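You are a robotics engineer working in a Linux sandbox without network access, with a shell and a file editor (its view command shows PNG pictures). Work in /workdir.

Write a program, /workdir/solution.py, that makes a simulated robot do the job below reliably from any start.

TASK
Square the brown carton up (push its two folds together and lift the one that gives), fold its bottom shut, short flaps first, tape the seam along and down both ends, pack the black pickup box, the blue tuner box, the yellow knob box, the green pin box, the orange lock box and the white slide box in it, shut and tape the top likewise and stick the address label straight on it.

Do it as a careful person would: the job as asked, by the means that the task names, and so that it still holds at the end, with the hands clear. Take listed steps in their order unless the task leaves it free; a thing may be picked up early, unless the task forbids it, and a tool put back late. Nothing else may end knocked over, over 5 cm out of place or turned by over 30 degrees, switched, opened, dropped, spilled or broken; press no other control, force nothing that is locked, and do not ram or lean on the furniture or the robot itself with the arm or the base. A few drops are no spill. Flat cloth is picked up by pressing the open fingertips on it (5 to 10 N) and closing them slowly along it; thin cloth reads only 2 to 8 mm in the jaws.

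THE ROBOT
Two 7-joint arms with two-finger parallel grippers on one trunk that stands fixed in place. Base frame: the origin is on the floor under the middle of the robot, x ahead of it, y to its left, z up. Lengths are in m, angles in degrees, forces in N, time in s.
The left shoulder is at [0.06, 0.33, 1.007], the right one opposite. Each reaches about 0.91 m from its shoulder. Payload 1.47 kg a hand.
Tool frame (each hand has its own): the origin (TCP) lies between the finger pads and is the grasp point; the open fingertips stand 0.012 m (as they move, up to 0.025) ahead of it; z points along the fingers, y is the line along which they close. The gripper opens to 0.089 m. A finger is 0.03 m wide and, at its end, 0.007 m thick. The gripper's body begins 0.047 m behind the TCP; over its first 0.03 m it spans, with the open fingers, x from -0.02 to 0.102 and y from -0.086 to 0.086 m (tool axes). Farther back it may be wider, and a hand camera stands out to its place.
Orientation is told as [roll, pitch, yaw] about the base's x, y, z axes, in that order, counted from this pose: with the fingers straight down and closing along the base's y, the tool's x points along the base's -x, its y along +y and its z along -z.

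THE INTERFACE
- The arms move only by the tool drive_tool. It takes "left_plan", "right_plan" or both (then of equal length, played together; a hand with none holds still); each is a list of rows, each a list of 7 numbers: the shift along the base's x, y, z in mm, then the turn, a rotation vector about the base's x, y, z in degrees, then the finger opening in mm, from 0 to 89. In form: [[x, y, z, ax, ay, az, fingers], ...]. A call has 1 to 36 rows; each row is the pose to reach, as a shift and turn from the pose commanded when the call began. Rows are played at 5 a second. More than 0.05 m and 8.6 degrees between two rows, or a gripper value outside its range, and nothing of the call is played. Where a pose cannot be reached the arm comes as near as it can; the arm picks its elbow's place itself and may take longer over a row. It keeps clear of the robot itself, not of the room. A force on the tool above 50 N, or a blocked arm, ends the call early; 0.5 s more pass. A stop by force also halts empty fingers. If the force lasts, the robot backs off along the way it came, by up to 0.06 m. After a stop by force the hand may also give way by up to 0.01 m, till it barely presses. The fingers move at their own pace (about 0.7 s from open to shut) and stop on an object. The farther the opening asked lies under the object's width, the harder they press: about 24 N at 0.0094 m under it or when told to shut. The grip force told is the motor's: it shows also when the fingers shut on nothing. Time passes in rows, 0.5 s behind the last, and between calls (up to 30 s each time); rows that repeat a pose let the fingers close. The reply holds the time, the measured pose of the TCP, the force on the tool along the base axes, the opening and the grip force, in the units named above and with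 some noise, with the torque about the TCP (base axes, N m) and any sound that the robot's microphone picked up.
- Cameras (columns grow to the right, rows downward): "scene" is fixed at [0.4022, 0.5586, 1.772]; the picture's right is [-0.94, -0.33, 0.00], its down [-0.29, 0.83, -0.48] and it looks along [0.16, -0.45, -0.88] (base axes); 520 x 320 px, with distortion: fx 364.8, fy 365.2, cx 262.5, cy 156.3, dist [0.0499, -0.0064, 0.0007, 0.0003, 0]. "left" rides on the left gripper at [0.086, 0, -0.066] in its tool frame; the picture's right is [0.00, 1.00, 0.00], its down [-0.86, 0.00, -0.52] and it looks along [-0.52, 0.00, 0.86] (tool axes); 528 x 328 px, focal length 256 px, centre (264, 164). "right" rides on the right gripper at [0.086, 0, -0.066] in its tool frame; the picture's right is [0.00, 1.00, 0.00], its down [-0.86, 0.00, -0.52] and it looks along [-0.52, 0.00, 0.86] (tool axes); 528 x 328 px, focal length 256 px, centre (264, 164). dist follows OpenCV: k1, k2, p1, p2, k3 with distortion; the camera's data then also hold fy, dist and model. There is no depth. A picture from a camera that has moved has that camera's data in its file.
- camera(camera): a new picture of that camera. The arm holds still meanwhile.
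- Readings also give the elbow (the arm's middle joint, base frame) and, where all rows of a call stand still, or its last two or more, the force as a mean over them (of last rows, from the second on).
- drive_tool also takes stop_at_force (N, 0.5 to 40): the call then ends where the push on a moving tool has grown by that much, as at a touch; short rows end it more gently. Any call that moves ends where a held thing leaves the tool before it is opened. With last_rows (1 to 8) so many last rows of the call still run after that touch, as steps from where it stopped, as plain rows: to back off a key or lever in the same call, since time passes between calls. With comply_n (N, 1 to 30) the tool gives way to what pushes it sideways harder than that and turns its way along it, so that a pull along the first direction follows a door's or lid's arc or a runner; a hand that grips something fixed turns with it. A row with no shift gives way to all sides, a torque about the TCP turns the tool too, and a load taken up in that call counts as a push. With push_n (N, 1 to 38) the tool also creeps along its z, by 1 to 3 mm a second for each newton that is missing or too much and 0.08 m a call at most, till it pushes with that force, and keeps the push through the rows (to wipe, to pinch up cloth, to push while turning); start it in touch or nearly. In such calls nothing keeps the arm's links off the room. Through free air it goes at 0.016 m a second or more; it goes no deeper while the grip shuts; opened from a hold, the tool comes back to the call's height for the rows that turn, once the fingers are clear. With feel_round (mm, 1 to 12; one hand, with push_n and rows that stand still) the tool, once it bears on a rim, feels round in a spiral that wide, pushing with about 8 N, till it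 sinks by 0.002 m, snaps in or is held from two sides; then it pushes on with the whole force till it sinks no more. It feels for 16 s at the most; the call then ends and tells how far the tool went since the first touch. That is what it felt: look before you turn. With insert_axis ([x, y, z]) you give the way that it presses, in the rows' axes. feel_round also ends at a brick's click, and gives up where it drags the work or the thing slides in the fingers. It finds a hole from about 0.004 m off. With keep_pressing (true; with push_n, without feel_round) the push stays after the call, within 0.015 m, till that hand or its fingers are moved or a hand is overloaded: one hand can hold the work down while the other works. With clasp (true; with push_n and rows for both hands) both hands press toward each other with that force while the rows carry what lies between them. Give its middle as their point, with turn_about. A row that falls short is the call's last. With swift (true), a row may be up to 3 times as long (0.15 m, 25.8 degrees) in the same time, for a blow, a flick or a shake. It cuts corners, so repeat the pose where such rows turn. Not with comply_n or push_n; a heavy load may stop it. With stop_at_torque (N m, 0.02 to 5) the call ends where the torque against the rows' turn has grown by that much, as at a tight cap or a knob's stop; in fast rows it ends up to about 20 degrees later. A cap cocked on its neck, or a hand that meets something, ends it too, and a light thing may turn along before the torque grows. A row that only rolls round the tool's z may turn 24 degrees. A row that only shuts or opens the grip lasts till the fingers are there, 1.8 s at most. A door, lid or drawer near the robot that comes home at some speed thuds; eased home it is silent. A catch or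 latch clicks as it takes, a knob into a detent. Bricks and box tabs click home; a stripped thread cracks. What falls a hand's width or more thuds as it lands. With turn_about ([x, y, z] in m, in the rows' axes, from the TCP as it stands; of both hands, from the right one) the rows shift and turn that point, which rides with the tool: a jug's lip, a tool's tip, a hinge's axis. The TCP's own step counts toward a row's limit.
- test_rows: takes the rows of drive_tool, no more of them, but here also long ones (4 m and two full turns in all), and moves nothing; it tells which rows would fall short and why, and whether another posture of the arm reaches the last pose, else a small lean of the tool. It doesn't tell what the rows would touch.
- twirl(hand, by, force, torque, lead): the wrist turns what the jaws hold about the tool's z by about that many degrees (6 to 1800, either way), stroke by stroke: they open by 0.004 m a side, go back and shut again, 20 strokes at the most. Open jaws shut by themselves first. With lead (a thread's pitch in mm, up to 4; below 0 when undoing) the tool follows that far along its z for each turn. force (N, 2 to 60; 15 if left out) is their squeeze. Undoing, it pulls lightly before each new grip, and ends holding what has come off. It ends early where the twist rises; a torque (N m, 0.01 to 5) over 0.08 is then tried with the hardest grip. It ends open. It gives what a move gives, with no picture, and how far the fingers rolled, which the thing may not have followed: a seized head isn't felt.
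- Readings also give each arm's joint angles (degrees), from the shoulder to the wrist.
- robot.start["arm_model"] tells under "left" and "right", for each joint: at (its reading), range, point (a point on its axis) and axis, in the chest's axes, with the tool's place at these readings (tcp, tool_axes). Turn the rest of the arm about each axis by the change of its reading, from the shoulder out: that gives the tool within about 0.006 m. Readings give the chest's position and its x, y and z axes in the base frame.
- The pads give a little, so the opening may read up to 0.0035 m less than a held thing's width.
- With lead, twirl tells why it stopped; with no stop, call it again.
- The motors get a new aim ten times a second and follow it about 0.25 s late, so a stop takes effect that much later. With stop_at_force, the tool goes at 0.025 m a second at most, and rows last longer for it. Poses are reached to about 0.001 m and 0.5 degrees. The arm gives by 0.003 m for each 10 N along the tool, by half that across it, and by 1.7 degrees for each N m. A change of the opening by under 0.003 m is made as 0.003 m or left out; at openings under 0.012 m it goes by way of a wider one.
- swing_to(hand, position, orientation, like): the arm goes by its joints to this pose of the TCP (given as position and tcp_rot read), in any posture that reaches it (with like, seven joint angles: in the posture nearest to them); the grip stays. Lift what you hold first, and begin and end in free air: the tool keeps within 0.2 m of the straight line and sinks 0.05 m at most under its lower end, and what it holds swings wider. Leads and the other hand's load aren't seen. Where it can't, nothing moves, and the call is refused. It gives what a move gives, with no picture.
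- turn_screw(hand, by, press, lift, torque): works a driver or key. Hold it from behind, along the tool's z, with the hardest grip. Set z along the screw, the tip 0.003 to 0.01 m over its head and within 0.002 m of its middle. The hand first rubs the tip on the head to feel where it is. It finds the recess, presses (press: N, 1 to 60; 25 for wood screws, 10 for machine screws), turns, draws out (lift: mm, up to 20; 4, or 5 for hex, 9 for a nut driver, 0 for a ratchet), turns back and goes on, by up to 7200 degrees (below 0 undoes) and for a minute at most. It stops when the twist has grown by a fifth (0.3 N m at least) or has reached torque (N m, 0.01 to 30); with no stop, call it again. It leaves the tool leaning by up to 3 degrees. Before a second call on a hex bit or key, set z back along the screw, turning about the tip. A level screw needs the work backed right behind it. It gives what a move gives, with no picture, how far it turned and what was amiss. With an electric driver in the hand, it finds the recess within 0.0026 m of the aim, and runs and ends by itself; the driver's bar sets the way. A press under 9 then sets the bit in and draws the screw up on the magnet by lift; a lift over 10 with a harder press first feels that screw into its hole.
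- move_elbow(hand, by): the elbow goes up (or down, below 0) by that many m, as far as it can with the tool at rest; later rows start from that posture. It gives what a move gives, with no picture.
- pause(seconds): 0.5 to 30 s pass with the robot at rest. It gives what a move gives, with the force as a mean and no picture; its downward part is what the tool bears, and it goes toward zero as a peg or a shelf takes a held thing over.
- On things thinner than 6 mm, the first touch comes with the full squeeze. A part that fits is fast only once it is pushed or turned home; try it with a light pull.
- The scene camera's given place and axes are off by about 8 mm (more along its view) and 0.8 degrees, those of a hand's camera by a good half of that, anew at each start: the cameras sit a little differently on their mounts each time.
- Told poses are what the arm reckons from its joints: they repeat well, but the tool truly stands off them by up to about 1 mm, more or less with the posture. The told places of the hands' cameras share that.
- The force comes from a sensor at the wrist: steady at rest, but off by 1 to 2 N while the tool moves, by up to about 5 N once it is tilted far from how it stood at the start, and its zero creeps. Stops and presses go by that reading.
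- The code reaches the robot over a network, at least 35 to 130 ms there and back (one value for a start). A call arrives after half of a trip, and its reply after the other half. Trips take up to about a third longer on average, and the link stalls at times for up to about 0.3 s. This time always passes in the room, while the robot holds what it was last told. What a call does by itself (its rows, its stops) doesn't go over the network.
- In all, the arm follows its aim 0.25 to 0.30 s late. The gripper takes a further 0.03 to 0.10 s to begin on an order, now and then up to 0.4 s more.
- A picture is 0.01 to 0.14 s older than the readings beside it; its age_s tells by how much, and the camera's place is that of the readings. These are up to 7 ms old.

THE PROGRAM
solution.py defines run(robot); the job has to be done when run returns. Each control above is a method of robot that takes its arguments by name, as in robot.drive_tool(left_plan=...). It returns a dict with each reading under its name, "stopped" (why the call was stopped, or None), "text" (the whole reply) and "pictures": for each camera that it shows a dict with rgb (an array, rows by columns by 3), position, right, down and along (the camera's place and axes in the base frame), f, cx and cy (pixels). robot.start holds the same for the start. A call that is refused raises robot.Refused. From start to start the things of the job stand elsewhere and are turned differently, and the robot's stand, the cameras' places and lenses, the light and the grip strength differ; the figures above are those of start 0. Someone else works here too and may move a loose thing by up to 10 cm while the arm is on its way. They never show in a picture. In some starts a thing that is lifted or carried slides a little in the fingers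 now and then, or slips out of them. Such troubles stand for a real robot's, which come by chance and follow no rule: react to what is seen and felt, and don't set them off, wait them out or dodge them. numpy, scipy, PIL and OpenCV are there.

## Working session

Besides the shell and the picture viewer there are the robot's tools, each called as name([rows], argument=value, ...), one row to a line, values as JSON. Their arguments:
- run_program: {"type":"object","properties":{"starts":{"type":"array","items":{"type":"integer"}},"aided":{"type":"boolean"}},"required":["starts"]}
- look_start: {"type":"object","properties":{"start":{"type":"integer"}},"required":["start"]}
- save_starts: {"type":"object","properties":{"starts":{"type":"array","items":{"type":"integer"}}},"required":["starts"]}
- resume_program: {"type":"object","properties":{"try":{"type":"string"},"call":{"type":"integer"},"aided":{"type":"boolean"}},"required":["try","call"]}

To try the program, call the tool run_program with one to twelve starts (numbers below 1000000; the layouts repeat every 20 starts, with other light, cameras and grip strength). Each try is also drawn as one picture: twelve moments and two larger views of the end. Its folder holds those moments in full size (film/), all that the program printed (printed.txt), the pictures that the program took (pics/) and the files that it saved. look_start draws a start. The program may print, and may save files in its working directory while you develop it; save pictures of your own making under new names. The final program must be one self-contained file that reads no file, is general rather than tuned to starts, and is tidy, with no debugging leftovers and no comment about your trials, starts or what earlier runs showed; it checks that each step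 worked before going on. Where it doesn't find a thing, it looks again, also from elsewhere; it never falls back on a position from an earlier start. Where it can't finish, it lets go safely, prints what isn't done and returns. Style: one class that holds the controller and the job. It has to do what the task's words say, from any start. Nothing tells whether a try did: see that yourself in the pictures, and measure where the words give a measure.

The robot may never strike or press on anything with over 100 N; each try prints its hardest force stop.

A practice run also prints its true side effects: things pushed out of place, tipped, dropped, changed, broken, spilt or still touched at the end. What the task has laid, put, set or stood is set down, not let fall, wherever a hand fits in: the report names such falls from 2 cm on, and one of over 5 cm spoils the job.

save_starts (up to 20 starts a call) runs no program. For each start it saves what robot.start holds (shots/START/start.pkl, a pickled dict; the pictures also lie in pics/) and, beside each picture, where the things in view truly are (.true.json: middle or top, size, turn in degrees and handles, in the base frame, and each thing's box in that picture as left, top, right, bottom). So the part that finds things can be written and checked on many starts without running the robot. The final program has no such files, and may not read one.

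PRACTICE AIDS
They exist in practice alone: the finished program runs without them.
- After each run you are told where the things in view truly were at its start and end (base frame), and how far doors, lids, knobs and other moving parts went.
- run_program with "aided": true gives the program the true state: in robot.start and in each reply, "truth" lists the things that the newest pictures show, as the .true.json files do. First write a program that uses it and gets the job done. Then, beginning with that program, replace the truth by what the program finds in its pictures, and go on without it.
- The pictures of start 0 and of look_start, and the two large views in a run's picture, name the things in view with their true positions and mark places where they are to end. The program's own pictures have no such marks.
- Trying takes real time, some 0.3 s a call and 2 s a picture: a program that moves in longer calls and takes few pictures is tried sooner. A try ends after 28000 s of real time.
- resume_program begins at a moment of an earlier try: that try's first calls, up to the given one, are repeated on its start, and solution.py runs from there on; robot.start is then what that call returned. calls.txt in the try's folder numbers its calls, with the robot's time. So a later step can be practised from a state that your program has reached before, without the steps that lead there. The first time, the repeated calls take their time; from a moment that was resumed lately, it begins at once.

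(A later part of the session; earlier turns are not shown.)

```bash
cd /workdir && cat sight.py
```

```text
from core import *
from scipy.optimize import least_squares

CAMERAS = (*HANDS, 'scene')
BLURS = 5, 2.5, 1.2, 0.5
NO_SLABS = np.zeros((0, 3)), np.zeros((0, 3, 3)), np.zeros((0, 3))


def develop(data, camera, arms):
    """A picture as a pinhole camera would take it, with its edges, and a mask of what the arms leave clear."""
    rgb, f, centre = np.ascontiguousarray(data['rgb']), data['f'], vec(data['cx'], data['cy'])
    if 'dist' in data:
        given, wanted = (np.array([[f, 0, centre[0]], [0, fy, centre[1]], [0, 0, 1]]) for fy in (data['fy'], f))
        rgb = cv2.undistort(rgb, given, np.array(data['dist']), None, wanted)
    place, axes = vec(*data['position']), np.column_stack([data['right'], data['down'], data['along']])
    picture = dict(camera=camera, rgb=rgb, f=f, centre=centre - 0.5, told=(place, axes), place=place, axes=axes)
    rays = sight_rays(picture, np.dstack(np.meshgrid(np.arange(rgb.shape[1]), np.arange(rgb.shape[0]))))
    clear = np.pad(np.ones(np.subtract(rgb.shape[:2], 12), bool), 6)
    for ball in arms:
        distance, radius = np.linalg.norm(ball[:3] - place), ball[3] + (0.02 if camera == 'scene' else 0.007)
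        if distance > 2 * radius:
            clear &= rays @ (ball[:3] - place) < math.sqrt(distance ** 2 - radius ** 2)
    picture.update(clear=clear, edges=edge_fields(rgb, clear))
    return picture


def edge_fields(rgb, clear):
    """For each blur, how plainly an edge runs through each pixel, as a complex number of twice its normal's angle."""
    red, green, blue = cv2.split(np.log(cv2.GaussianBlur(np.float32(rgb), (0, 0), 0.7) + 12))
    slopes = [cv2.Sobel(plane, -1, 1, 0, scale=1 / 8) + 1j * cv2.Sobel(plane, -1, 0, 1, scale=1 / 8)
              for plane in ((red + green + blue) / 3, 1.5 * (red - green), blue - green)]
    around = cv2.GaussianBlur(sum(abs(slope) ** 2 for slope in slopes), (0, 0), 2)
    field = sum(slope ** 2 for slope in slopes) / (around + 0.008 ** 2) * clear
    field = np.float32(np.dstack([field.real, field.imag]))
    return {blur: cv2.GaussianBlur(field, (0, 0), blur) * math.hypot(0.8, blur) / 2 for blur in BLURS}


def sight_rays(picture, pixels):
    flat = (pixels - picture['centre']) / picture['f']
    return unit(np.concatenate([flat, np.ones_like(flat[..., :1])], -1)) @ picture['axes'].T


def project(picture, points):
    local = (points - picture['place']) @ picture['axes']
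    return picture['centre'] + picture['f'] * local[..., :2] / np.maximum(local[..., 2:], 0.01)


def mount(picture, error):
    """Corrects the camera's told place and axes by a shift and a turn in its own axes."""
    place, axes = picture['told']
    picture.update(place=place + axes @ error[:3], axes=axes @ Rotation.from_rotvec(error[3:]).as_matrix())


def crossing(a, b, pixels_a, pixels_b):
    """Where the pixels' rays from two pictures come nearest, and by how many pixels they miss each other."""
    ray_a, ray_b, base = sight_rays(a, pixels_a), sight_rays(b, pixels_b), b['place'] - a['place']
    normal = np.cross(ray_a, ray_b)
    far_a, far_b = ((np.cross(base, ray) * normal).sum(1) / (normal ** 2).sum(1) for ray in (ray_b, ray_a))
    points = (a['place'] + far_a[:, None] * ray_a + b['place'] + far_b[:, None] * ray_b) / 2
    return points, unit(normal) @ base / np.hypot(far_a / a['f'], far_b / b['f'])


def mount_errors(pictures):
    """How each camera sits on its mount: such that rays to the same speck meet, those to the table's on the table."""
    sift, specks, pairs = cv2.SIFT_create(contrastThreshold=0.008, enable_precise_upscale=True), [], []
    for picture in pictures:
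        keys, looks = sift.detectAndCompute(cv2.cvtColor(picture['rgb'], cv2.COLOR_RGB2GRAY), np.uint8(picture['clear']))
        specks.append((np.array([key.pt for key in keys]), np.sqrt(looks / looks.sum(1, keepdims=True))))
    for i, j in zip(*np.triu_indices(len(pictures), 1)):
        likeness = specks[i][1] @ specks[j][1].T
        second, best = np.sqrt(np.maximum(2 - 2 * np.partition(likeness, -2)[:, -2:], 0)).T
        found = best < 0.8 * second
        pairs.append((pictures[i], pictures[j], specks[i][0][found], specks[j][0][likeness.argmax(1)[found]]))
    wooden = np.concatenate([sample(cv2.blur(coloured(a, 'wood'), (11, 11)), np.vstack([pixels, (0, 0)])[None])[0, :-1] > 0.9 for a, _, pixels, _ in pairs])
    spread = np.repeat([0.004, 0.007] * 2 + [0.008, 0.012], 3)

    def crossings(errors):
        for picture in pictures:
            mount(picture, (errors * spread).reshape(3, 6)[CAMERAS.index(picture['camera'])])
        return (np.concatenate(parts) for parts in zip(*(crossing(*pair) for pair in pairs)))

    def misfit(errors):
        points, miss = crossings(errors)
        return np.concatenate([miss[good] / 0.5, (points[on_table, 2] - TABLE) / 0.002, 0.5 * errors])

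    errors = np.zeros(18)
    for most, flat in ((10, 0), (3, 0), (1.5, 0.005), (1.2, 0.004)):
        points, miss = crossings(errors)
        good = (abs(miss) < most) & (abs(points[:, 2] - TABLE) < 0.3)
        on_table = good & wooden & (abs(points[:, 2] - TABLE) < flat)
        errors = least_squares(misfit, errors, loss='soft_l1', ftol=1e-4).x
    return dict(zip(CAMERAS, (errors * spread).reshape(3, 6)))


def sample(image, pixels):
    """The image's values at pixels given as n x m x 2."""
    return cv2.remap(image, np.float32(pixels), None, cv2.INTER_LINEAR)


def slab_edges(halves, spacing):
    """Points along the edges of slabs: for each its slab, and in that slab's axes its place and its piece of edge."""
    found = []
    for slab, half in enumerate(halves):
        for axis, length in enumerate(half):
            count = round(2 * length / spacing)
            for corner in CORNERS[CORNERS[:, axis] > 0] * half:
                piece = np.eye(3)[axis] * 2 * length / max(count, 1)
                found += [(slab, corner - (k + 0.5) * piece, piece) for k in range(count)]
    return [np.array(part) for part in zip(*found)]


def hidden(picture, points, slabs):
    """Which of the points lie behind one of the slabs."""
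    centres, axes, halves = slabs
    eye = np.einsum('si,sij->sj', picture['place'] - centres, axes)[:, None]
    ways = (points - picture['place']) @ axes + 1e-9
    cuts = [(side * np.maximum(halves[:, None] - 0.0004, 0) - eye) / ways for side in (-1, 1)]
    enter, leave = np.minimum(*cuts).max(2), np.maximum(*cuts).min(2)
    return ((enter < leave) & (enter < 0.998) & (leave > 0)).any(0)


def in_view(picture, points, slabs):
    """Which of the points (n x m x 3) the picture shows, clear of the arms and the slabs."""
    clear = sample(np.uint8(picture['clear']), project(picture, points)) > 0
    return clear & ~hidden(picture, points.reshape(-1, 3), slabs).reshape(clear.shape)


def edge_match(model, edges, pictures, states, blur, others):
    """For each state, how much of the pictures' edges lies along the model's, as a share of what the first state shows."""
    centres, axes, halves = model(states)
    slab, places, pieces = edges
    points, steps = (np.concatenate([part[slab == k] @ axes[:, k].transpose(0, 2, 1) for k in range(len(halves))], 1)
                     for part in (places, pieces))
    points += centres[:, slab]
    slabs = [np.concatenate(pair) for pair in zip((centres[0], axes[0], halves), others)]
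    total, length = np.zeros(len(states)), 50
    for picture in pictures:
        seen = ~hidden(picture, points[0], slabs)
        if seen.any():
            pixels = project(picture, points[:, seen])
            run = (project(picture, points[:, seen] + steps[:, seen]) - pixels) @ [1, 1j]
            field = sample(picture['edges'][blur], pixels) @ [1, -1j]
            total -= (field * run ** 2 / (abs(run) + 1e-6)).real.sum(1)
            length += abs(run[0]) @ sample(np.uint8(picture['clear']), pixels[:1])[0]
    return total / length


# The carton: half sizes between the middles of its walls and outside, and heights from the middle of its walls.
HALF_LENGTH, HALF_WIDTH, CARD = 0.1072, 0.0717, 0.0035
OUTER = vec(0.109, 0.0735)
SHORT_HINGE, LONG_HINGE, FLAP, SHUT = 0.042, 0.046, 0.070, 0.0475
OPEN = LONG_HINGE + FLAP
STATE = dict(place=slice(0, 2), heading=2, shear=3, short=slice(4, 6), long=slice(6, 8), lying=8, taped=9)
CORNERS = np.array([(x, y, z) for x in (-1, 1) for y in (-1, 1) for z in (-1, 1)])


def carton_slabs(states):
    """The carton as slabs (centres, axes, half sizes): four walls, four loose flaps and the four at its other end.

    A state holds x, y, heading, the angle between its walls, the loose flaps' angles (left, right, front, back),
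    whether it lies and whether the other end is taped. The loose flaps are on top or, if it lies, toward the robot."""
    lying, taped = states[0, 8:]
    shear, along, across = states[:, 3:4], level(states[:, 2]), level(states[:, 2] + 90)
    back, out = (Z + 0 * along, -across) if lying else (across, Z + 0 * along)
    side = cosd(shear) * along + sind(shear) * back
    height = CARD + (HALF_WIDTH - CARD / 2) * sind(shear) if lying else np.full_like(shear, SHUT if taped else OPEN)
    middle = np.hstack([states[:, :2], TABLE + height])
    walls, loose, others = [], [], []
    for k in range(4):
        sign, short = k % 2 * 2 - 1, k < 2
        length, toward = (side, along) if short else (along, side)
        normal = sign * np.cross(length, out) * (1 if short else -1)
        reach, half = (HALF_LENGTH, HALF_WIDTH) if short else (HALF_WIDTH, HALF_LENGTH)
        centre, hinge = middle + sign * (reach - CARD / 2) * toward + CARD / 2 * normal, SHORT_HINGE if short else LONG_HINGE
        walls.append((centre, np.stack([length, out, normal], -1), (half - CARD / 2, hinge, CARD / 2)))
        for slabs, end, fold in ((loose, out, states[:, 4 + k, None]), (others, -out, 90 * taped)):
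            flap = cosd(fold) * end - sind(fold) * normal
            slabs.append((centre + hinge * end + FLAP / 2 * flap, np.stack([length, flap, np.cross(length, flap)], -1),
                          (half - CARD, FLAP / 2, CARD / 2)))
    centres, axes, halves = zip(*walls, *loose, *others)
    return np.stack(centres, 1), np.stack(axes, 1), np.array(halves)


def fit(model, pictures, guess, spread, others=NO_SLABS, edges=None, draws=1, leads=4):
    """How well the model's edges match at best within about spread of the guess, and in which state.

    The first four numbers of a state are searched together, the rest one by one."""
    halves, random, body = model(guess[None])[2], np.random.default_rng(0), np.arange(len(guess)) < 4
    edges = edges or slab_edges(halves, halves.max() / 7)
    near = np.where(body, spread / draws ** (1 / 3), spread)

    def ranked(state, reach, count, blur):
        states = state + reach * np.vstack([0 * state, random.uniform(-1, 1, (count, len(state)))])
        match = np.concatenate([edge_match(model, edges, pictures, np.vstack([state, part]), blur, others)[1:]
                                for part in np.array_split(states, 1 + count // 1000)])
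        match -= 0.004 * (((states - guess) / (spread + 1e-9)) ** 2).sum(1)
        return states[np.argsort(-match)]

    def refined(state, rounds):
        for blur, share, single in rounds:
            for reach in np.diag(spread)[~body & (spread > 0)]:
                state = ranked(state, single * reach, 30, blur)[0]
            state = ranked(state, share * near * body, 200, blur)[0]
        return state

    states, found = ranked(guess, spread * body, 1500 * draws, BLURS[0]), []
    while len(found) < leads and len(states):
        found.append(refined(states[0], [(BLURS[0], 0.3, 1), (BLURS[1], 0.15, 1), (BLURS[2], 0.08, 0.3)]))
        states = states[(abs(states - states[0]) > 0.4 * near + 1e-9).any(1)]
    state = max(found, key=lambda state: edge_match(model, edges, pictures, state[None], BLURS[2], others)[0])
    state = refined(state, [(BLURS[2], 0.06, 1), (BLURS[3], 0.03, 0.1), (BLURS[3], 0.012, 0.04)])
    return edge_match(model, edges, pictures, state[None], BLURS[2], others)[0], state


WOOD = vec(170, 135, 95)


def wood_colour(pictures):
    """The colour of the bench in a camera's pictures, which tells its cast and the light."""
    grid = np.dstack(np.meshgrid(np.linspace(0.35, 0.8, 60), np.linspace(-0.65, 0.4, 120), TABLE))
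    colours = np.vstack([np.float32(sample(picture['rgb'], pixels)[sample(np.uint8(picture['clear']), pixels) > 0])
                         for picture in pictures for pixels in [project(picture, grid)]])
    red, green, blue = colours.T
    return np.median(colours[(red > 1.15 * green) & (red < 1.7 * green) & (green > 1.25 * blue) & (green < 2.3 * blue) & (red > 70)], 0)


# Ranges of hue, saturation and value, once the light's cast is taken out. Glossy black may shine grey.
COLOURS = {'black': [((0, 0, 0), (360, 1, 0.13)), ((0, 0, 0), (360, 0.4, 0.33)), ((0, 0, 0), (360, 0.16, 0.55))],
           'blue': [((195, 0.2, 0.1), (245, 1, 9))], 'yellow': [((40, 0.42, 0.25), (60, 1, 9))],
           'green': [((95, 0.18, 0.1), (175, 1, 9))], 'orange': [((10, 0.5, 0.25), (27, 1, 9))],
           'white': [((0, 0, 0.45), (360, 0.22, 9))], 'red': [((0, 0.35, 0.15), (10, 1, 9)), ((340, 0.35, 0.15), (360, 1, 9))],
           'wood': [((24, 0.25, 0.2), (42, 0.65, 9))]}


def coloured(picture, colour):
    hsv = cv2.cvtColor(np.float32(cv2.GaussianBlur(picture['rgb'], (0, 0), 0.6) / picture['wood'] * WOOD / 255), cv2.COLOR_RGB2HSV)
    return np.float32(np.any([((hsv >= low) & (hsv <= high)).all(2) for low, high in COLOURS[colour]], 0))


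def colour_share(pictures, colour, points, others):
    """For points (n x m x 3), the share of the pictures that show them in which they have that colour."""
    seen = np.array([in_view(picture, points, others) for picture in pictures])
    votes = np.array([sample(coloured(picture, colour), project(picture, points)) for picture in pictures])
    return np.float32((seen * votes).sum(0) / (seen.sum(0) + 0.3))


def colour_spots(pictures, colour, ground, half, middle, reach, others):
    """The likeliest places of a level patch of that colour and those half sizes, within reach of a point at its height."""
    step = 0.004
    grid = middle + np.dstack(np.meshgrid(*(np.arange(-size, size, step) for size in reach), 0))
    patch, around = (colour_share(pictures, name, grid, others) for name in (colour, ground))
    too_large = cv2.morphologyEx(cv2.medianBlur(patch, 5), cv2.MORPH_OPEN, np.ones((25, 25)))
    window, best, spots = step * np.dstack(np.meshgrid(*[np.arange(-20, 21)] * 2, 0)), 0, []
    for heading in range(0, 180, 15):
        outside = (abs(window @ turn(Z, heading)) - half)[..., :2].max(2)
        inner, ring = (part / part.sum() for part in (outside < 0, (outside > 0.004) & (outside < 0.024)))
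        own, beside = (cv2.filter2D(share, -1, kernel, borderType=cv2.BORDER_CONSTANT)
                       for share, kernel in ((patch - too_large, inner - ring), (around + too_large, ring)))
        best = np.maximum(best, own * (0.3 + beside))
    while len(spots) < 4 and best.max() > max(0.1, 0.5 * spots[0][0] if spots else 0):
        k = np.unravel_index(best.argmax(), best.shape)
        spots.append((best[k], grid[k]))
        best[np.linalg.norm(grid - grid[k], axis=2) < 1.5 * half.max()] = 0
    return spots


def colour_bar(pictures, colour, half_length, middle, reach, others):
    """Centre and direction of the likeliest thin bar of that colour within reach of a point."""
    random, masks = np.random.default_rng(0), [cv2.GaussianBlur(coloured(picture, colour), (0, 0), 2.5) - 0.35 for picture in pictures]
    grid = np.concatenate(middle + np.stack(np.meshgrid(*(np.arange(-size, size, 0.01) for size in reach)), -1))
    ends = grid.reshape(-1, 3)[random.choice(np.argsort(-colour_share(pictures, colour, grid, others).ravel())[:400], (8000, 2))]
    for spread in (0.004, 0.01, 0.005, 0.002):
        ends = ends + random.normal(0, spread, ends.shape)
        bars = ends.mean(1, keepdims=True) + unit(np.diff(ends, axis=1)) * np.linspace(-half_length, half_length, 13)[:, None]
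        votes = sum((in_view(picture, bars, others) * sample(mask, pixels)).sum(1) * np.linalg.norm(pixels[:, 0] - pixels[:, -1], axis=1)
                    for picture, mask in zip(pictures, masks) for pixels in [project(picture, bars)])
        ends = bars[np.argsort(-votes)[:10]][:, [0, -1]].repeat(100, 0)
    return ends[0].mean(0), unit(ends[0, 1] - ends[0, 0])


def rigid_slabs(centres, halves, states):
    """Slabs of a level thing; a state holds its x, y, heading and z."""
    axes = np.stack([level(states[:, 2]), level(states[:, 2] + 90), np.tile(Z, (len(states), 1))], -1)
    return states[:, None, [0, 1, 3]] + np.array(centres) @ axes.transpose(0, 2, 1), axes[:, None].repeat(len(halves), 1), np.array(halves)
```

```bash
cd /workdir && cat eyes.py; cat shadow.py; cat dry.py; cat mkres.py
```

```text
from sight import *

# Each box: its size, the side that the fingers span, its place in the carton (along, across), the height
# of what it stands on there, and where and how tilted the hand holds it so as to pass between the flaps.
BOXES = {
    'black': ((0.080, 0.045, 0.032), 1, (-0.031, -0.024), 0.006, 0.004, 5),
    'blue': ((0.075, 0.045, 0.030), 1, (0.031, -0.024), 0.006, 0.004, 5),
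    'yellow': ((0.052, 0.042, 0.026), 0, (0.0, 0.043), 0.004, -0.005, 26),
    'green': ((0.052, 0.036, 0.022), 0, (0.0, 0.001), 0.039, 0.0, 10),
    'orange': ((0.050, 0.040, 0.026), 0, (0.0, -0.043), 0.039, 0.004, 4),
    'white': ((0.068, 0.030, 0.030), 0, (0.0, 0.044), 0.030, 0.0, 20),
}
LABEL_HALF, FEEDER_TOP = vec(0.03, 0.038, 0.0002), TABLE + 0.0816

# The tape gun, in its own axes: x toward its nose, and z along its roller and up as it is meant to lie.
GUN_HEIGHT = TABLE + 0.029
HANDLE, HANDLE_HALF, HUB = vec(-0.0875, -0.018, 0.002), vec(0.0647, 0.0103, 0.0135), vec(0.0363, 0.0093, 0.023)
PLATE = np.array([(-39, -32, -29), (97, -47, -29), (138, -57, -29), (145, -48, -29), (67, 22, -29), (-38, 23, -29)]) / 1000
GUN_SLABS = np.array([(HANDLE, HANDLE_HALF), (HUB * [1, 1, 0], (0.04, 0.04, 0.022)), ((0.02, -0.007, -0.0275), (0.058, 0.029, 0.001))])
GUN_HELD_AT, GUN_HELD_AXES = vec(-0.054, -0.0173, 0), frame(vec(sind(46), 0, -cosd(46)), X)


def outline_edges(points):
    """Edges, as slab_edges gives them for the handle, along a closed line on the gun."""
    starts = np.vstack([np.linspace(a, b, max(1, round(math.dist(a, b) / 0.008)), endpoint=False) for a, b in zip(points, np.roll(points, -1, 0))])
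    pieces = np.roll(starts, -1, 0) - starts
    return np.zeros(len(starts), int), starts + pieces / 2 - HANDLE, pieces


GUN_RINGS = [(HUB * [1, 1, side], radius) for side in (1, -1) for radius in (0.0367, 0.0537)] + [
    (HUB + 0.004 * Z, 0.0142), (vec(0.1407, -0.051, 0.027), 0.0115)]
GUN_EDGES = [np.concatenate(parts) for parts in zip(
    slab_edges([HANDLE_HALF], 0.008), outline_edges(PLATE),
    *[outline_edges(centre + radius * level(np.linspace(0, 360, int(8 + 600 * radius), endpoint=False))) for centre, radius in GUN_RINGS])]


def gun_slabs(centres, axes):
    return centres[:, None] + GUN_SLABS[:, 0] @ axes.transpose(0, 2, 1), axes[:, None].repeat(len(GUN_SLABS), 1), GUN_SLABS[:, 1]


def lying_gun_slabs(states):
    """A state holds the hub's x and y, and the heading."""
    axes = spin(2, np.radians(states[:, 2]))
    return gun_slabs(states * [1, 1, 0] + GUN_HEIGHT * Z - axes @ (HUB * [1, 1, 0]), axes)


def fallen_gun_slabs(handle, bar, states):
    """A state holds three turns and three shifts of the handle, in the axes bar."""
    axes = bar @ Rotation.from_euler('xyz', states[:, :3], degrees=True).as_matrix()
    return gun_slabs(handle + states[:, 3:] @ bar.T - axes @ HANDLE, axes)


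def gun_seats(states):
    """Where the TCP and the tool's axes are in the gun, for slides along x, y and z and a turn between the pads."""
    return GUN_HELD_AT + states[:, :3], spin(1, np.radians(states[:, 3])) @ GUN_HELD_AXES


def held_gun_slabs(pose, states):
    at, axes = gun_seats(states)
    axes = pose[1] @ axes.transpose(0, 2, 1)
    return gun_slabs(pose[0] - np.einsum('nij,nj->ni', axes, at), axes)


def carton_spread(state, place, heading, shear, flaps):
    """How far each number of a carton's state may be off. A flat carton's folds move little, taped flaps not at all."""
    loose = 0.2 if state[3] < 10 else 1
    return vec(place, place, heading, loose * shear, *[loose * flaps * (state[4:8] != 90).any()] * 4, 0, 0)


def top_points(block, count=12):
    centre, heading, half = block
    return centre + (half * np.dstack(np.meshgrid(*[np.linspace(-0.9, 0.9, count)] * 2, 1))) @ turn(Z, heading).T


def apart(block, other):
    """The room between a small block and another one."""
    return block_gap(np.pad(top_points(block, 5).reshape(-1, 3), ((0, 0), (0, 1))), other)


def corners(centres, axes, halves):
    return centres[:, None] + (CORNERS * halves[:, None]) @ axes.transpose(0, 2, 1)


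def bounding_block(points, heading):
    local = points.reshape(-1, 3) @ turn(Z, heading)
    return turn(Z, heading) @ (local.max(0) + local.min(0)) / 2, heading, np.ptp(local, axis=0) / 2


def carton_block(state):
    centres, axes, halves = carton_slabs(state[None])
    return bounding_block(corners(centres[0], axes[0], halves), state[2])


class Eyes(Core):

    # ------------------------------------------------------------ looking

    def pictures(self, *cameras):
        arms = np.vstack([self.body(hand)[0] for hand in HANDS])
        pictures = [develop(self.robot.camera(camera=camera)['pictures'][camera], camera, arms) for camera in cameras]
        return self.corrected(pictures) if self.cameras else pictures

    def corrected(self, pictures):
        for picture in pictures:
            error, picture['wood'] = self.cameras[picture['camera']]
            mount(picture, error)
        return pictures

    def calibrate(self, pictures):
        """Learns each camera's colour cast and how it sits on its mount."""
        woods = {camera: wood_colour([picture for picture in pictures if picture['camera'] == camera]) for camera in CAMERAS}
        for picture in pictures:
            picture['wood'] = woods[picture['camera']]
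        self.cameras = {camera: (error, woods[camera]) for camera, error in mount_errors(pictures).items()}
        return self.corrected(pictures)

    def look(self, target, distance=0.36, hands=HANDS, other_way=0):
        """Pictures of the target from the hands' cameras and the scene's."""
        def path(hand, option):
            swing, elevation, roll = option
            return [view_pose(target, distance, heading_of(target - SHOULDER[hand]) + SIDE[hand] * swing, elevation, roll)]

        hands = [hand for hand in hands if hand not in self.busy]
        ways = np.roll([(25, 50), (0, 50), (25, 65), (0, 80), (0, 65), (-20, 55)], -3 * other_way, 0)
        self.enter(path, {hand: [(*way, roll) for way in ways for roll in (0, 90, -90, 180)] for hand in hands})
        return self.pictures(*hands, 'scene')

    def survey_pictures(self):
        """Pictures of the whole bench from five sides with each hand."""
        pictures = []
        for azimuth, elevation, roll in ((0, 80, -60), (35, 62, 60), (0, 60, 0), (-60, 65, 0), (-35, 60, 100)):
            def path(hand, _):
                target = vec(0.56, 0.08 if hand == 'left' else -0.33, TABLE)
                return [view_pose(target, 0.48, -SIDE[hand] * azimuth, elevation, -SIDE[hand] * roll)]

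            self.enter(path, {hand: [0] for hand in HANDS})
            pictures += self.pictures(*HANDS)
        return pictures + self.pictures('scene')

    def search(self, name, find, target, hands=HANDS):
        """What find(pictures, reach) tells, first from near the target, then from other sides and farther around it."""
        for other_way, (distance, reach) in enumerate(((0.36, 0.14), (0.45, 0.25), (None, 0.5))):
            found = find(self.look(target, distance, hands, other_way) if distance else self.survey_pictures(), reach)
            if found is not None:
                return found
        raise RuntimeError(f'{name} is nowhere to be seen')

    def boxes(self):
        """The boxes that are still on the table."""
        return [name for name in BOXES if name in self.blocks]

    def in_the_way(self, but=None):
        """The slabs of the things that may hide another."""
        slabs = [NO_SLABS] + [(centre[None], turn(Z, heading)[None], half[None]) for name, (centre, heading, half) in self.blocks.items()
                              if name in BOXES and name != but]
        if but != 'carton' and 'carton' in self.blocks:
            slabs.append(self.panels)
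        return [np.concatenate(parts) for parts in zip(*slabs)]

    # ------------------------------------------------------------ finding

    def block_fits(self, pictures, colour, ground, half, middle, reach, others):
        """Where a coloured block of these half sizes may be, within reach of a point at its height: colour, match, block."""
        found = []
        for share, spot in colour_spots(pictures, colour, ground, half, middle + 0.4 * half[2] * Z, reach, others):
            for heading in (0, 60, 120):
                match, state = fit(functools.partial(rigid_slabs, [0 * Z], [half]), pictures, vec(*spot[:2], heading, middle[2]),
                                   vec(0.014, 0.014, 35, 0), others, leads=2)
                found.append((share, match, (state[[0, 1, 3]], wrap(state[2], 180), half)))
        return found

    def likeliest(self, found):
        share, match, block = max(found, key=lambda one: math.sqrt(one[0]) * one[1], default=(0, 0, None))
        self.scores = share, match
        return block if match > 0.33 else None

    def find_label(self, pictures, middle, reach, ground='black'):
        return self.likeliest(self.block_fits(pictures, 'white', ground, LABEL_HALF, middle, reach, NO_SLABS))

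    def find_box(self, name, pictures, middle, reach):
        """Centre, heading and half sizes of a box; after a fall, it may lie on any of its faces."""
        size, found = vec(*BOXES[name][0]), []
        for half in (size[list(order)] / 2 for order in ((0, 1, 2), (0, 2, 1), (1, 2, 0))[:3 if name in self.fallen else 1]):
            found += self.block_fits(pictures, name, 'wood', half, at_height(middle, TABLE + half[2]), reach, self.in_the_way(name))
        return self.likeliest(found)

    def watch_boxes(self, pictures):
        """Finds the boxes again at whose places the pictures show the bare table."""
        for name in self.boxes():
            own, bare = (colour_share(pictures, colour, top_points(self.blocks[name]), self.in_the_way(name)).mean() for colour in (name, 'wood'))
            if bare > own + 0.3:
                self.blocks[name] = self.find_box(name, pictures, self.blocks[name][0], (0.15, 0.15)) or self.blocks[name]

    def box_is_at(self, name, pictures, block, slack):
        """Whether the pictures show the box within slack of there."""
        centre, heading, half = block
        others = self.in_the_way(name)
        share = colour_share(pictures, name, top_points(block), others).mean()
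        match, state = fit(functools.partial(rigid_slabs, [0 * Z], [half]), pictures, vec(*centre[:2], heading, centre[2]),
                           vec(2 * slack, 2 * slack, 20, 0), others, leads=2)
        self.scores = share, match, 1000 * math.dist(state[:2], centre[:2]), state[2] - heading
        return share > 0.1 and match > 0.25 and math.dist(state[:2], centre[:2]) < slack and abs(state[2] - heading) < 1500 * slack

    def best_gun(self, pictures, others, tries, **effort):
        """Centre and axes of the tape gun, from the best of the fits of each model to its guess and spread."""
        found = [(*fit(model, pictures, guess, spread, others, GUN_EDGES, **effort), model) for model, guess, spread in tries]
        match, state, model = max(found, key=lambda one: one[0], default=(0, None, None))
        self.scores = match,
        if match < 0.45:
            return None
        centres, axes, _ = model(state[None])
        return centres[0, 0] - axes[0, 0] @ HANDLE, axes[0, 0]

    def find_gun(self, pictures, middle, reach):
        """The tape gun as it is meant to lie, sought by its red hub."""
        others = self.in_the_way()
        spots = colour_spots(pictures, 'red', 'wood', vec(0.033, 0.033, 0), at_height(middle, GUN_HEIGHT + HUB[2]), reach, others)
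        return self.best_gun(pictures, others, [(lying_gun_slabs, at_height(spot, 0), vec(0.008, 0.008, 180)) for _, spot in spots], draws=4, leads=8)

    def find_fallen_gun(self, pictures, middle):
        """The tape gun in any pose, sought by its red handle."""
        others = self.in_the_way()
        handle, along = colour_bar(pictures, 'red', 0.06, at_height(middle, TABLE + 0.155), vec(0.28, 0.28, 0.14), others)
        models = [functools.partial(fallen_gun_slabs, handle, np.roll(frame(side * along, X + Y + Z), 1, 1)) for side in (1, -1)]
        return self.best_gun(pictures, others, [(model, vec(roll, 0, 0, 0, 0, 0), vec(30, 15, 15, 0.02, 0.01, 0.01))
                                                for model in models for roll in range(0, 360, 45)], leads=2)

    def refind_gun(self):
        """The tape gun below the right hand, if it still lies about where it was."""
        centre, axes = self.gun
        guess = at_height(centre + axes @ HUB, heading_of(axes[:, 0]))
        return self.best_gun(self.pictures('right'), NO_SLABS, [(lying_gun_slabs, guess, vec(0.008, 0.008, 4))], leads=2)

    def find_gun_seat(self):
        """How the gun sits in the right hand."""
        pictures = self.pictures('right')
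        for guess in (-0.01, -0.06):
            match, slide = fit(functools.partial(held_gun_slabs, self.measured('right')), pictures, vec(guess, 0, 0.003, 0),
                               vec(0.03, 0.002, 0.014, 14), NO_SLABS, GUN_EDGES, draws=3, leads=6)
            self.scores = match,
            if match > 0.45:
                return slide
        return None

    def find_carton(self, pictures, guesses, reach):
        """The carton's state, first tried near the guesses, then up to reach from them."""
        found = []
        for place, heading, draws, enough in ((0.035, 10, 1, 0.42), (min(reach, 0.2), 35, 14, 0.3)):
            found += [fit(carton_slabs, pictures, guess, carton_spread(guess, place, heading, 15, 30), self.in_the_way('carton'),
                          draws=draws, leads=4 + draws // 3) for guess in guesses]
            match, state = max(found, key=lambda one: one[0])
            self.scores = match, draws, *[one[0] for one in found if len(found) > 1]
            if match > enough:
                return state
        return None

    def carton_is_there(self):
        """Whether the carton matches the pictures about as well where it was last seen as anywhere near."""
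        pictures = self.pictures(*CAMERAS)
        (here, _), (near, state) = (fit(carton_slabs, pictures, self.state, carton_spread(self.state, place, heading, 6, 8),
                                        self.in_the_way('carton'), leads=2) for place, heading in ((0.002, 1), (0.02, 6)))
        self.scores = here, near, *(1000 * (state - self.state)[:2]), *(state - self.state)[2:4]
        return here > max(0.2, 0.8 * near)
"""Dev harness: runs the job on its own vision, logs it against the truth (if aided) and dumps the pictures."""
import sys,pickle,time,traceback,builtins; sys.path.insert(0,'/workdir')
from job import *
from dev import Dev,BOXNAMES
import eyes
np.set_printoptions(linewidth=200,suppress=True)
class Tap:
    def __init__(s,robot): s.r=robot; s.start=robot.start; s.Refused=robot.Refused; s.n=0; s.raw=[]; s.trace=open('trace.pkl','wb')
    def __getattr__(s,k):
        def f(**a):
            s.n+=1
            try: r=getattr(s.r,k)(**a)
            except s.Refused as e: pickle.dump((s.n,k,a,str(e)),s.trace); raise
            pickle.dump((s.n,k,a,{q:v for q,v in r.items() if q not in('pictures','truth')}),s.trace); s.trace.flush()
            if k=='camera': s.raw.append(r)
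            return r
        return f
class Shadow(Dev,Job):
    quiet=False; dump=0; known={}
    def insist(s,what,step):
        names=[w for w,_ in s.steps()]; s.k=names.index(what,getattr(s,'k',-1)+1) if what in names else 99
        s.say('STEP',s.k,what); pickle.dump((s.robot.n,{k:v for k,v in s.__dict__.items() if k not in('robot','reply','lastP','lastpics','infos')}),open(f'snap{s.k:02}.pkl','wb'))
        if s.k<99 and s.k>=getattr(s,'last_step',99): raise KeyboardInterrupt
        ok=Job.insist(s,what,step)
        if not ok: s.gave_up=what
        return ok
    def end_views(s,tag):
        path=lambda h,o:[view_pose(s.on_carton(SIDE[h]*.08,0,.02),o[0],s.heading+90+SIDE[h]*o[1],o[2],o[3])]
        s.enter(path,{h:[(d,a,e,r) for d,a,e in ((.22,70,35),(.22,55,45),(.2,45,50)) for r in (0,90,-90,180)] for h in HANDS})
        for p in s.pictures(*HANDS): cv2.imwrite(f"view_{tag}_{p['camera']}.png",p['rgb'][:,:,::-1])
        T=s.truth_of(s.lastpics); s.say('label z',T.get('address label',{}).get('centre'),'flaps',[round(t['now']) for n,t in T.items() if 'flap' in n])
    def lay_on_side(s):
        if not s.lying and not getattr(s,'viewed',0): s.viewed=1; s.end_views('bottom')
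        Job.lay_on_side(s)
    def finish(s):
        if not hasattr(s,'gave_up'): s.end_views('top')
        Job.finish(s)
    def recover(s): s.mishaps=getattr(s,'mishaps',0)+1; s.say('RECOVER'); Job.recover(s)
    def refind_gun(s):
        r=Job.refind_gun(s); return s.report('regun',s.lastpics,r,s.true(s.lastpics,'red tape gun'),360)
    def carton_is_there(s):
        ok=Job.carton_is_there(s); P=s.lastpics; t,res=s.true_carton(P,s.state); s.keep('there',P,true=t)
        s.say('BAD'*(not ok),f'd{s.dump} there',ok,np.round(s.scores,2),'' if t is None else f'true off {((t-s.state)[:8]*[1000,1000,1,1,1,1,1,1]).round().astype(int)}'); return ok
    def say(s,*a): print(f"#{s.robot.n} t={s.reply['clock']:.0f}",*a,flush=True)
    def pictures(s,*cams):
        arms=np.vstack([s.body(h)[0] for h in HANDS]); s.robot.raw=[]; P=Job.pictures(s,*cams)
        for p,r in zip(P,s.robot.raw):
            d=r['pictures'][p['camera']]; p['truth']={t['name']:t for t in r.get('truth',[])}
            p['raw']=dict({k:v for k,v in d.items() if k!='rgb'},camera=p['camera'],arms=arms,truth=p['truth'],png=cv2.imencode('.png',d['rgb'])[1])
        s.lastpics=P; return P
    def truth_of(s,P):
        T={}
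        for p in P: T.update(p['truth'])
        s.known={**s.known,**T}; return T
    def keep(s,kind,P,**info):
        if getattr(s,'lastP',None) is not P: s.dump+=1; s.lastP=P; s.infos=[]
        s.infos.append(dict(kind=kind,blocks=dict(s.blocks),panels=getattr(s,'panels',None),state=getattr(s,'state',None),**info))
        pickle.dump(dict(clock=s.reply['clock'],infos=s.infos,cameras=s.cameras,pictures=[p['raw'] for p in P]),open(f'look{s.dump:03}.pkl','wb'))
    def report(s,what,P,r,t,period,**info):
        s.keep(what.split()[0],P,true=t,found=r,**info)
        err='NONE' if r is None else '' if t is None else f"err {(1000*(r[0]-t[0])).round(1)} {wrap(r[1]-t[1],period):.1f}"
        bad=r is None or (t is not None and (np.linalg.norm(r[0]-t[0])>.005 or abs(wrap(r[1]-t[1],period))>4))
        s.say('BAD'*int(bad),f'd{s.dump}',what,np.round(s.scores,2),err,'' if r is None else f'at {r[0][:2].round(3)} {r[1]:.0f}'); return r
    def true(s,P,name,turned=0):
        t=s.truth_of(P).get(name)
        if t and t.get('tilt',0)>4: s.say('TILTED',name,t['tilt'])
        return t and (vec(*t['centre']),t['yaw']+turned)
    def find_label(s,P,*a): return s.report('label',P,Job.find_label(s,P,*a),s.true(P,'address label',90),180,args=a)
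    def find_gun(s,P,*a): return s.report('gun',P,Job.find_gun(s,P,*a),s.true(P,'red tape gun'),360,args=a)
    def find_box(s,n,P,*a): return s.report('box '+n,P,Job.find_box(s,n,P,*a),s.true(P,BOXNAMES[n]),180,name=n,args=a)
    def box_is_at(s,n,P,block,slack):
        ok=Job.box_is_at(s,n,P,block,slack); s.report(f'is_at {n} {ok}'+' BAD'*(not ok),P,block,s.true(P,BOXNAMES[n]),180,name=n,args=(block,slack)); return ok
    def find_gun_seat(s):
        r=Job.find_gun_seat(s); P=s.lastpics; t=s.truth_of(P).get('red tape gun'); p,R,_=s.measured('right'); s.keep('seat',P,true=t,pose=s.measured('right'))
        if r is not None: at,ax=gun_seats(r[None])
        s.say('BAD'*(r is None),f'd{s.dump} seat',np.round(s.scores,2),r is not None and (r*[1000,1000,1000,1]).round(1),'w',s.width('right'),t and r is not None and f"err {(1000*(-ax[0].T@at[0]-R.T@(vec(*t['centre'])-p))).round(1)}"); return r
    def true_carton(s,P,st):
        r=[s.true_carton1(P,st,k) for k in (0,1)]; return min(r,key=lambda r:r[1]+(abs(wrap(r[0][2]-st[2]))>90)*99 if r[0] is not None else 0)
    def true_carton1(s,P,st,turned):
        T=s.truth_of(P); swap=st[9]; end='top' if swap else 'bottom'; other='bottom' if swap else 'top'
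        W=['left','right','back','front'] if swap else ['left','right','front','back']
        if turned: W=[W[1],W[0],W[3],W[2]]
        names=[f'brown carton {w} wall'.replace(' front wall','') for w in W]+[f'brown carton {w} {e} flap' for e in (end,other) for w in W]
        seen=[k for k,n in enumerate(names) if n in T]; st=st.copy()
        if len(seen)<2: return None,0
        for k in range(4):
            if names[4+k] in T: st[4+k]=T[names[4+k]]['now']
        for w,f in (('left',1),('right',1),('back',-1)):
            if f'brown carton {w} wall' in T:
                a=T[f'brown carton {w} wall']['now']; a=a if f>0 else 180-a; st[3]=180-a if swap else a
        r=least_squares(lambda v:(carton_slabs(vec(*v,*st[3:])[None])[0][0][seen]-[T[names[k]]['centre'] for k in seen]).ravel(),st[:3],x_scale=[.01,.01,1]); st[:3]=r.x
        return st,1000*abs(r.fun).max()
    def find_carton(s,P,guesses,reach):
        r=Job.find_carton(s,P,guesses,reach); t,res=s.true_carton(P,guesses[-1] if r is None else r); k=vec(1000,1000,1,1,1,1,1,1,1,1)
        s.keep('carton',P,true=t,found=r,args=(guesses,reach))
        bad=r is None or res>8 or (t is not None and (abs(r-t)*k>[4,4,2,4,12,12,12,12,1,1]).any())
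        s.say('BAD'*int(bad),f'd{s.dump} carton',np.round(s.scores,2),'NONE' if r is None else (r*k).round().astype(int),'' if t is None else f"err {((r-t)*k)[:8].round().astype(int) if r is not None else (t*k).round()}",f'resid {res:.0f}'*int(res>4)); return r
def main(robot,cls=Shadow,job=lambda s:s.run()):
    out=sys.stdout; sys.stdout=open('log.txt','w',buffering=1); s=cls(Tap(robot)); t=time.time()
    try: job(s); end='gave up at '+s.gave_up if hasattr(s,'gave_up') else 'finished'
    except KeyboardInterrupt: end='paused'
    except Exception as e: traceback.print_exc(file=sys.stdout); end=f'FAILED {e!r}'
    s.say(end); sys.stdout=out; print(end,f"mishaps {getattr(s,'mishaps',0)} call {s.robot.n} t={s.reply['clock']:.0f} real {time.time()-t:.0f} cpu {time.process_time():.0f}")

def resume(robot,snap,last=99,cls=Shadow):
    def job(s):
        n,d=pickle.load(open(snap,'rb')); k=d['k']; [d.pop(x,0) for x in ('last_step','gave_up','mishaps')]; s.__dict__.update(d); s.k=k-1; s.robot.n+=n; s.last_step=last; s.run(k)
    main(robot,cls,job)
"""Offline dry run of the whole job on all layouts: python dry.py [verbose layouts]"""
import sys,time,io,contextlib,inspect,traceback; sys.path.insert(0,'/workdir')
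from job import *
from dev import Dev,layout,BOXNAMES
from fake import Fake
from multiprocessing import Pool
import pickle,os; G=pickle.load(open('/workdir/guns.pkl','rb')); UNTIL=os.environ.get('UNTIL')
class D(Dev,Job):
    quiet=True; loud=6; fast=True
    def travel(s,goals):
        if not s.fast: return Job.travel(s,goals)
        for h,q in goals.items(): s.swing(h,q)
        return True
    def hold(s,h,o,*a): s.grip(h,o); s.busy[h]=-1
    def press(s,*a): return 0
    def prise(s,move): move([(2,0)]); return .001
    def pictures(s,*c): return []
    def survey_pictures(s): return []
    def calibrate(s,P): return P
    def look(s,*a,**k): s.travel({h:s.home(h) for h in HANDS if h not in s.busy}); return []
    def find_label(s,P,*a): return vec(*s.T['address label']['centre']),0,LABEL_HALF
    def find_gun(s,P,*a):
        g=G.get(s.n,(-120,-460,3)); return at_height(s.label+vec(g[0],g[1],0)/1000,.879),g[2]
    def refind_gun(s): return s.gun
    def find_box(s,n,P,*a):
        t=s.T[BOXNAMES[n]]; return s.blocks.get(n) or (vec(*t['centre']),t['yaw'],vec(*t['size'])/2)
    def box_is_at(s,*a): return True
    def carton_is_there(s): return True
    def still_held(s): return True
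    def find_gun_seat(s): return np.zeros(4)
    def peel(s,h,p): s.go(h,p); s.label_grasp=p
    def see_stuck_label(s): return s.on_carton(*LABEL_SPOT)
    def roll(s,a,b,*c): s.go('right',s.roller_pose(*b)); return 0
    def watch_boxes(s,P): pass
    def find_carton(s,P,guesses,reach):
        if 'carton' in s.blocks: return s.state
        t=s.T['brown carton']; return vec(*(vec(*t['centre'])+.07*level(t['yaw']))[:2],t['yaw'],2,0,0,0,0,1,0)
    def insist(s,what,step):
        if what==UNTIL: raise RuntimeError('')
        step(); return True
    def choose(s,*a,**k):
        r=Dev.choose(s,*a,**k); s.last=r[0]; return r
    def enter(s,*a,**k):
        try: return Job.enter(s,*a,**k)
        finally: s.costs.append(([f.function for f in inspect.stack(0)[1:3] if f.function!='approach'][0],s.last))
def one(n):
    out=io.StringIO()
    with contextlib.redirect_stdout(out):
        s=D(Fake()); s.costs=[]; s.T=layout(n); s.n=n
        try: s.run()
        except RuntimeError as e: print('   FAIL'*bool(str(e)),e)
    return n,s.costs,'\n'.join(l for l in out.getvalue().split('\n') if ' roll ' not in l[:12])
if __name__=='__main__':
    verbose=[int(v) for v in sys.argv[1:]]
    with Pool() as p: R=p.map(one,verbose or range(20),1)
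    for n,c,o in R: print(f'{n:2}',' '.join(f"{k.replace('fold_','').replace('bend_','')[:3]}{i}={v:.0f}" for i,(k,v) in enumerate(c) if v>4.5),*[w for w in ('lacks','!!','FAIL') if w in o])
    for n,c,o in R*bool(verbose): print(n,o)
"""python mkres.py RUNDIR STEP [LAST]: writes a solution.py that resumes at that step; prints the call."""
import sys,pickle,glob; sys.path.insert(0,'/workdir')
d=glob.glob(f'/workdir/runs/{sys.argv[1]}*')[0]; f=f'{d}/snap{int(sys.argv[2]):02}.pkl'
open('/workdir/solution.py','w').write(f"import sys; sys.path.insert(0,'/workdir')\nimport shadow\ndef run(robot): shadow.resume(robot,{f!r},{(sys.argv[3:]+[99])[0]})\n")
print(d[9:],'call',pickle.load(open(f,'rb'))[0])
```

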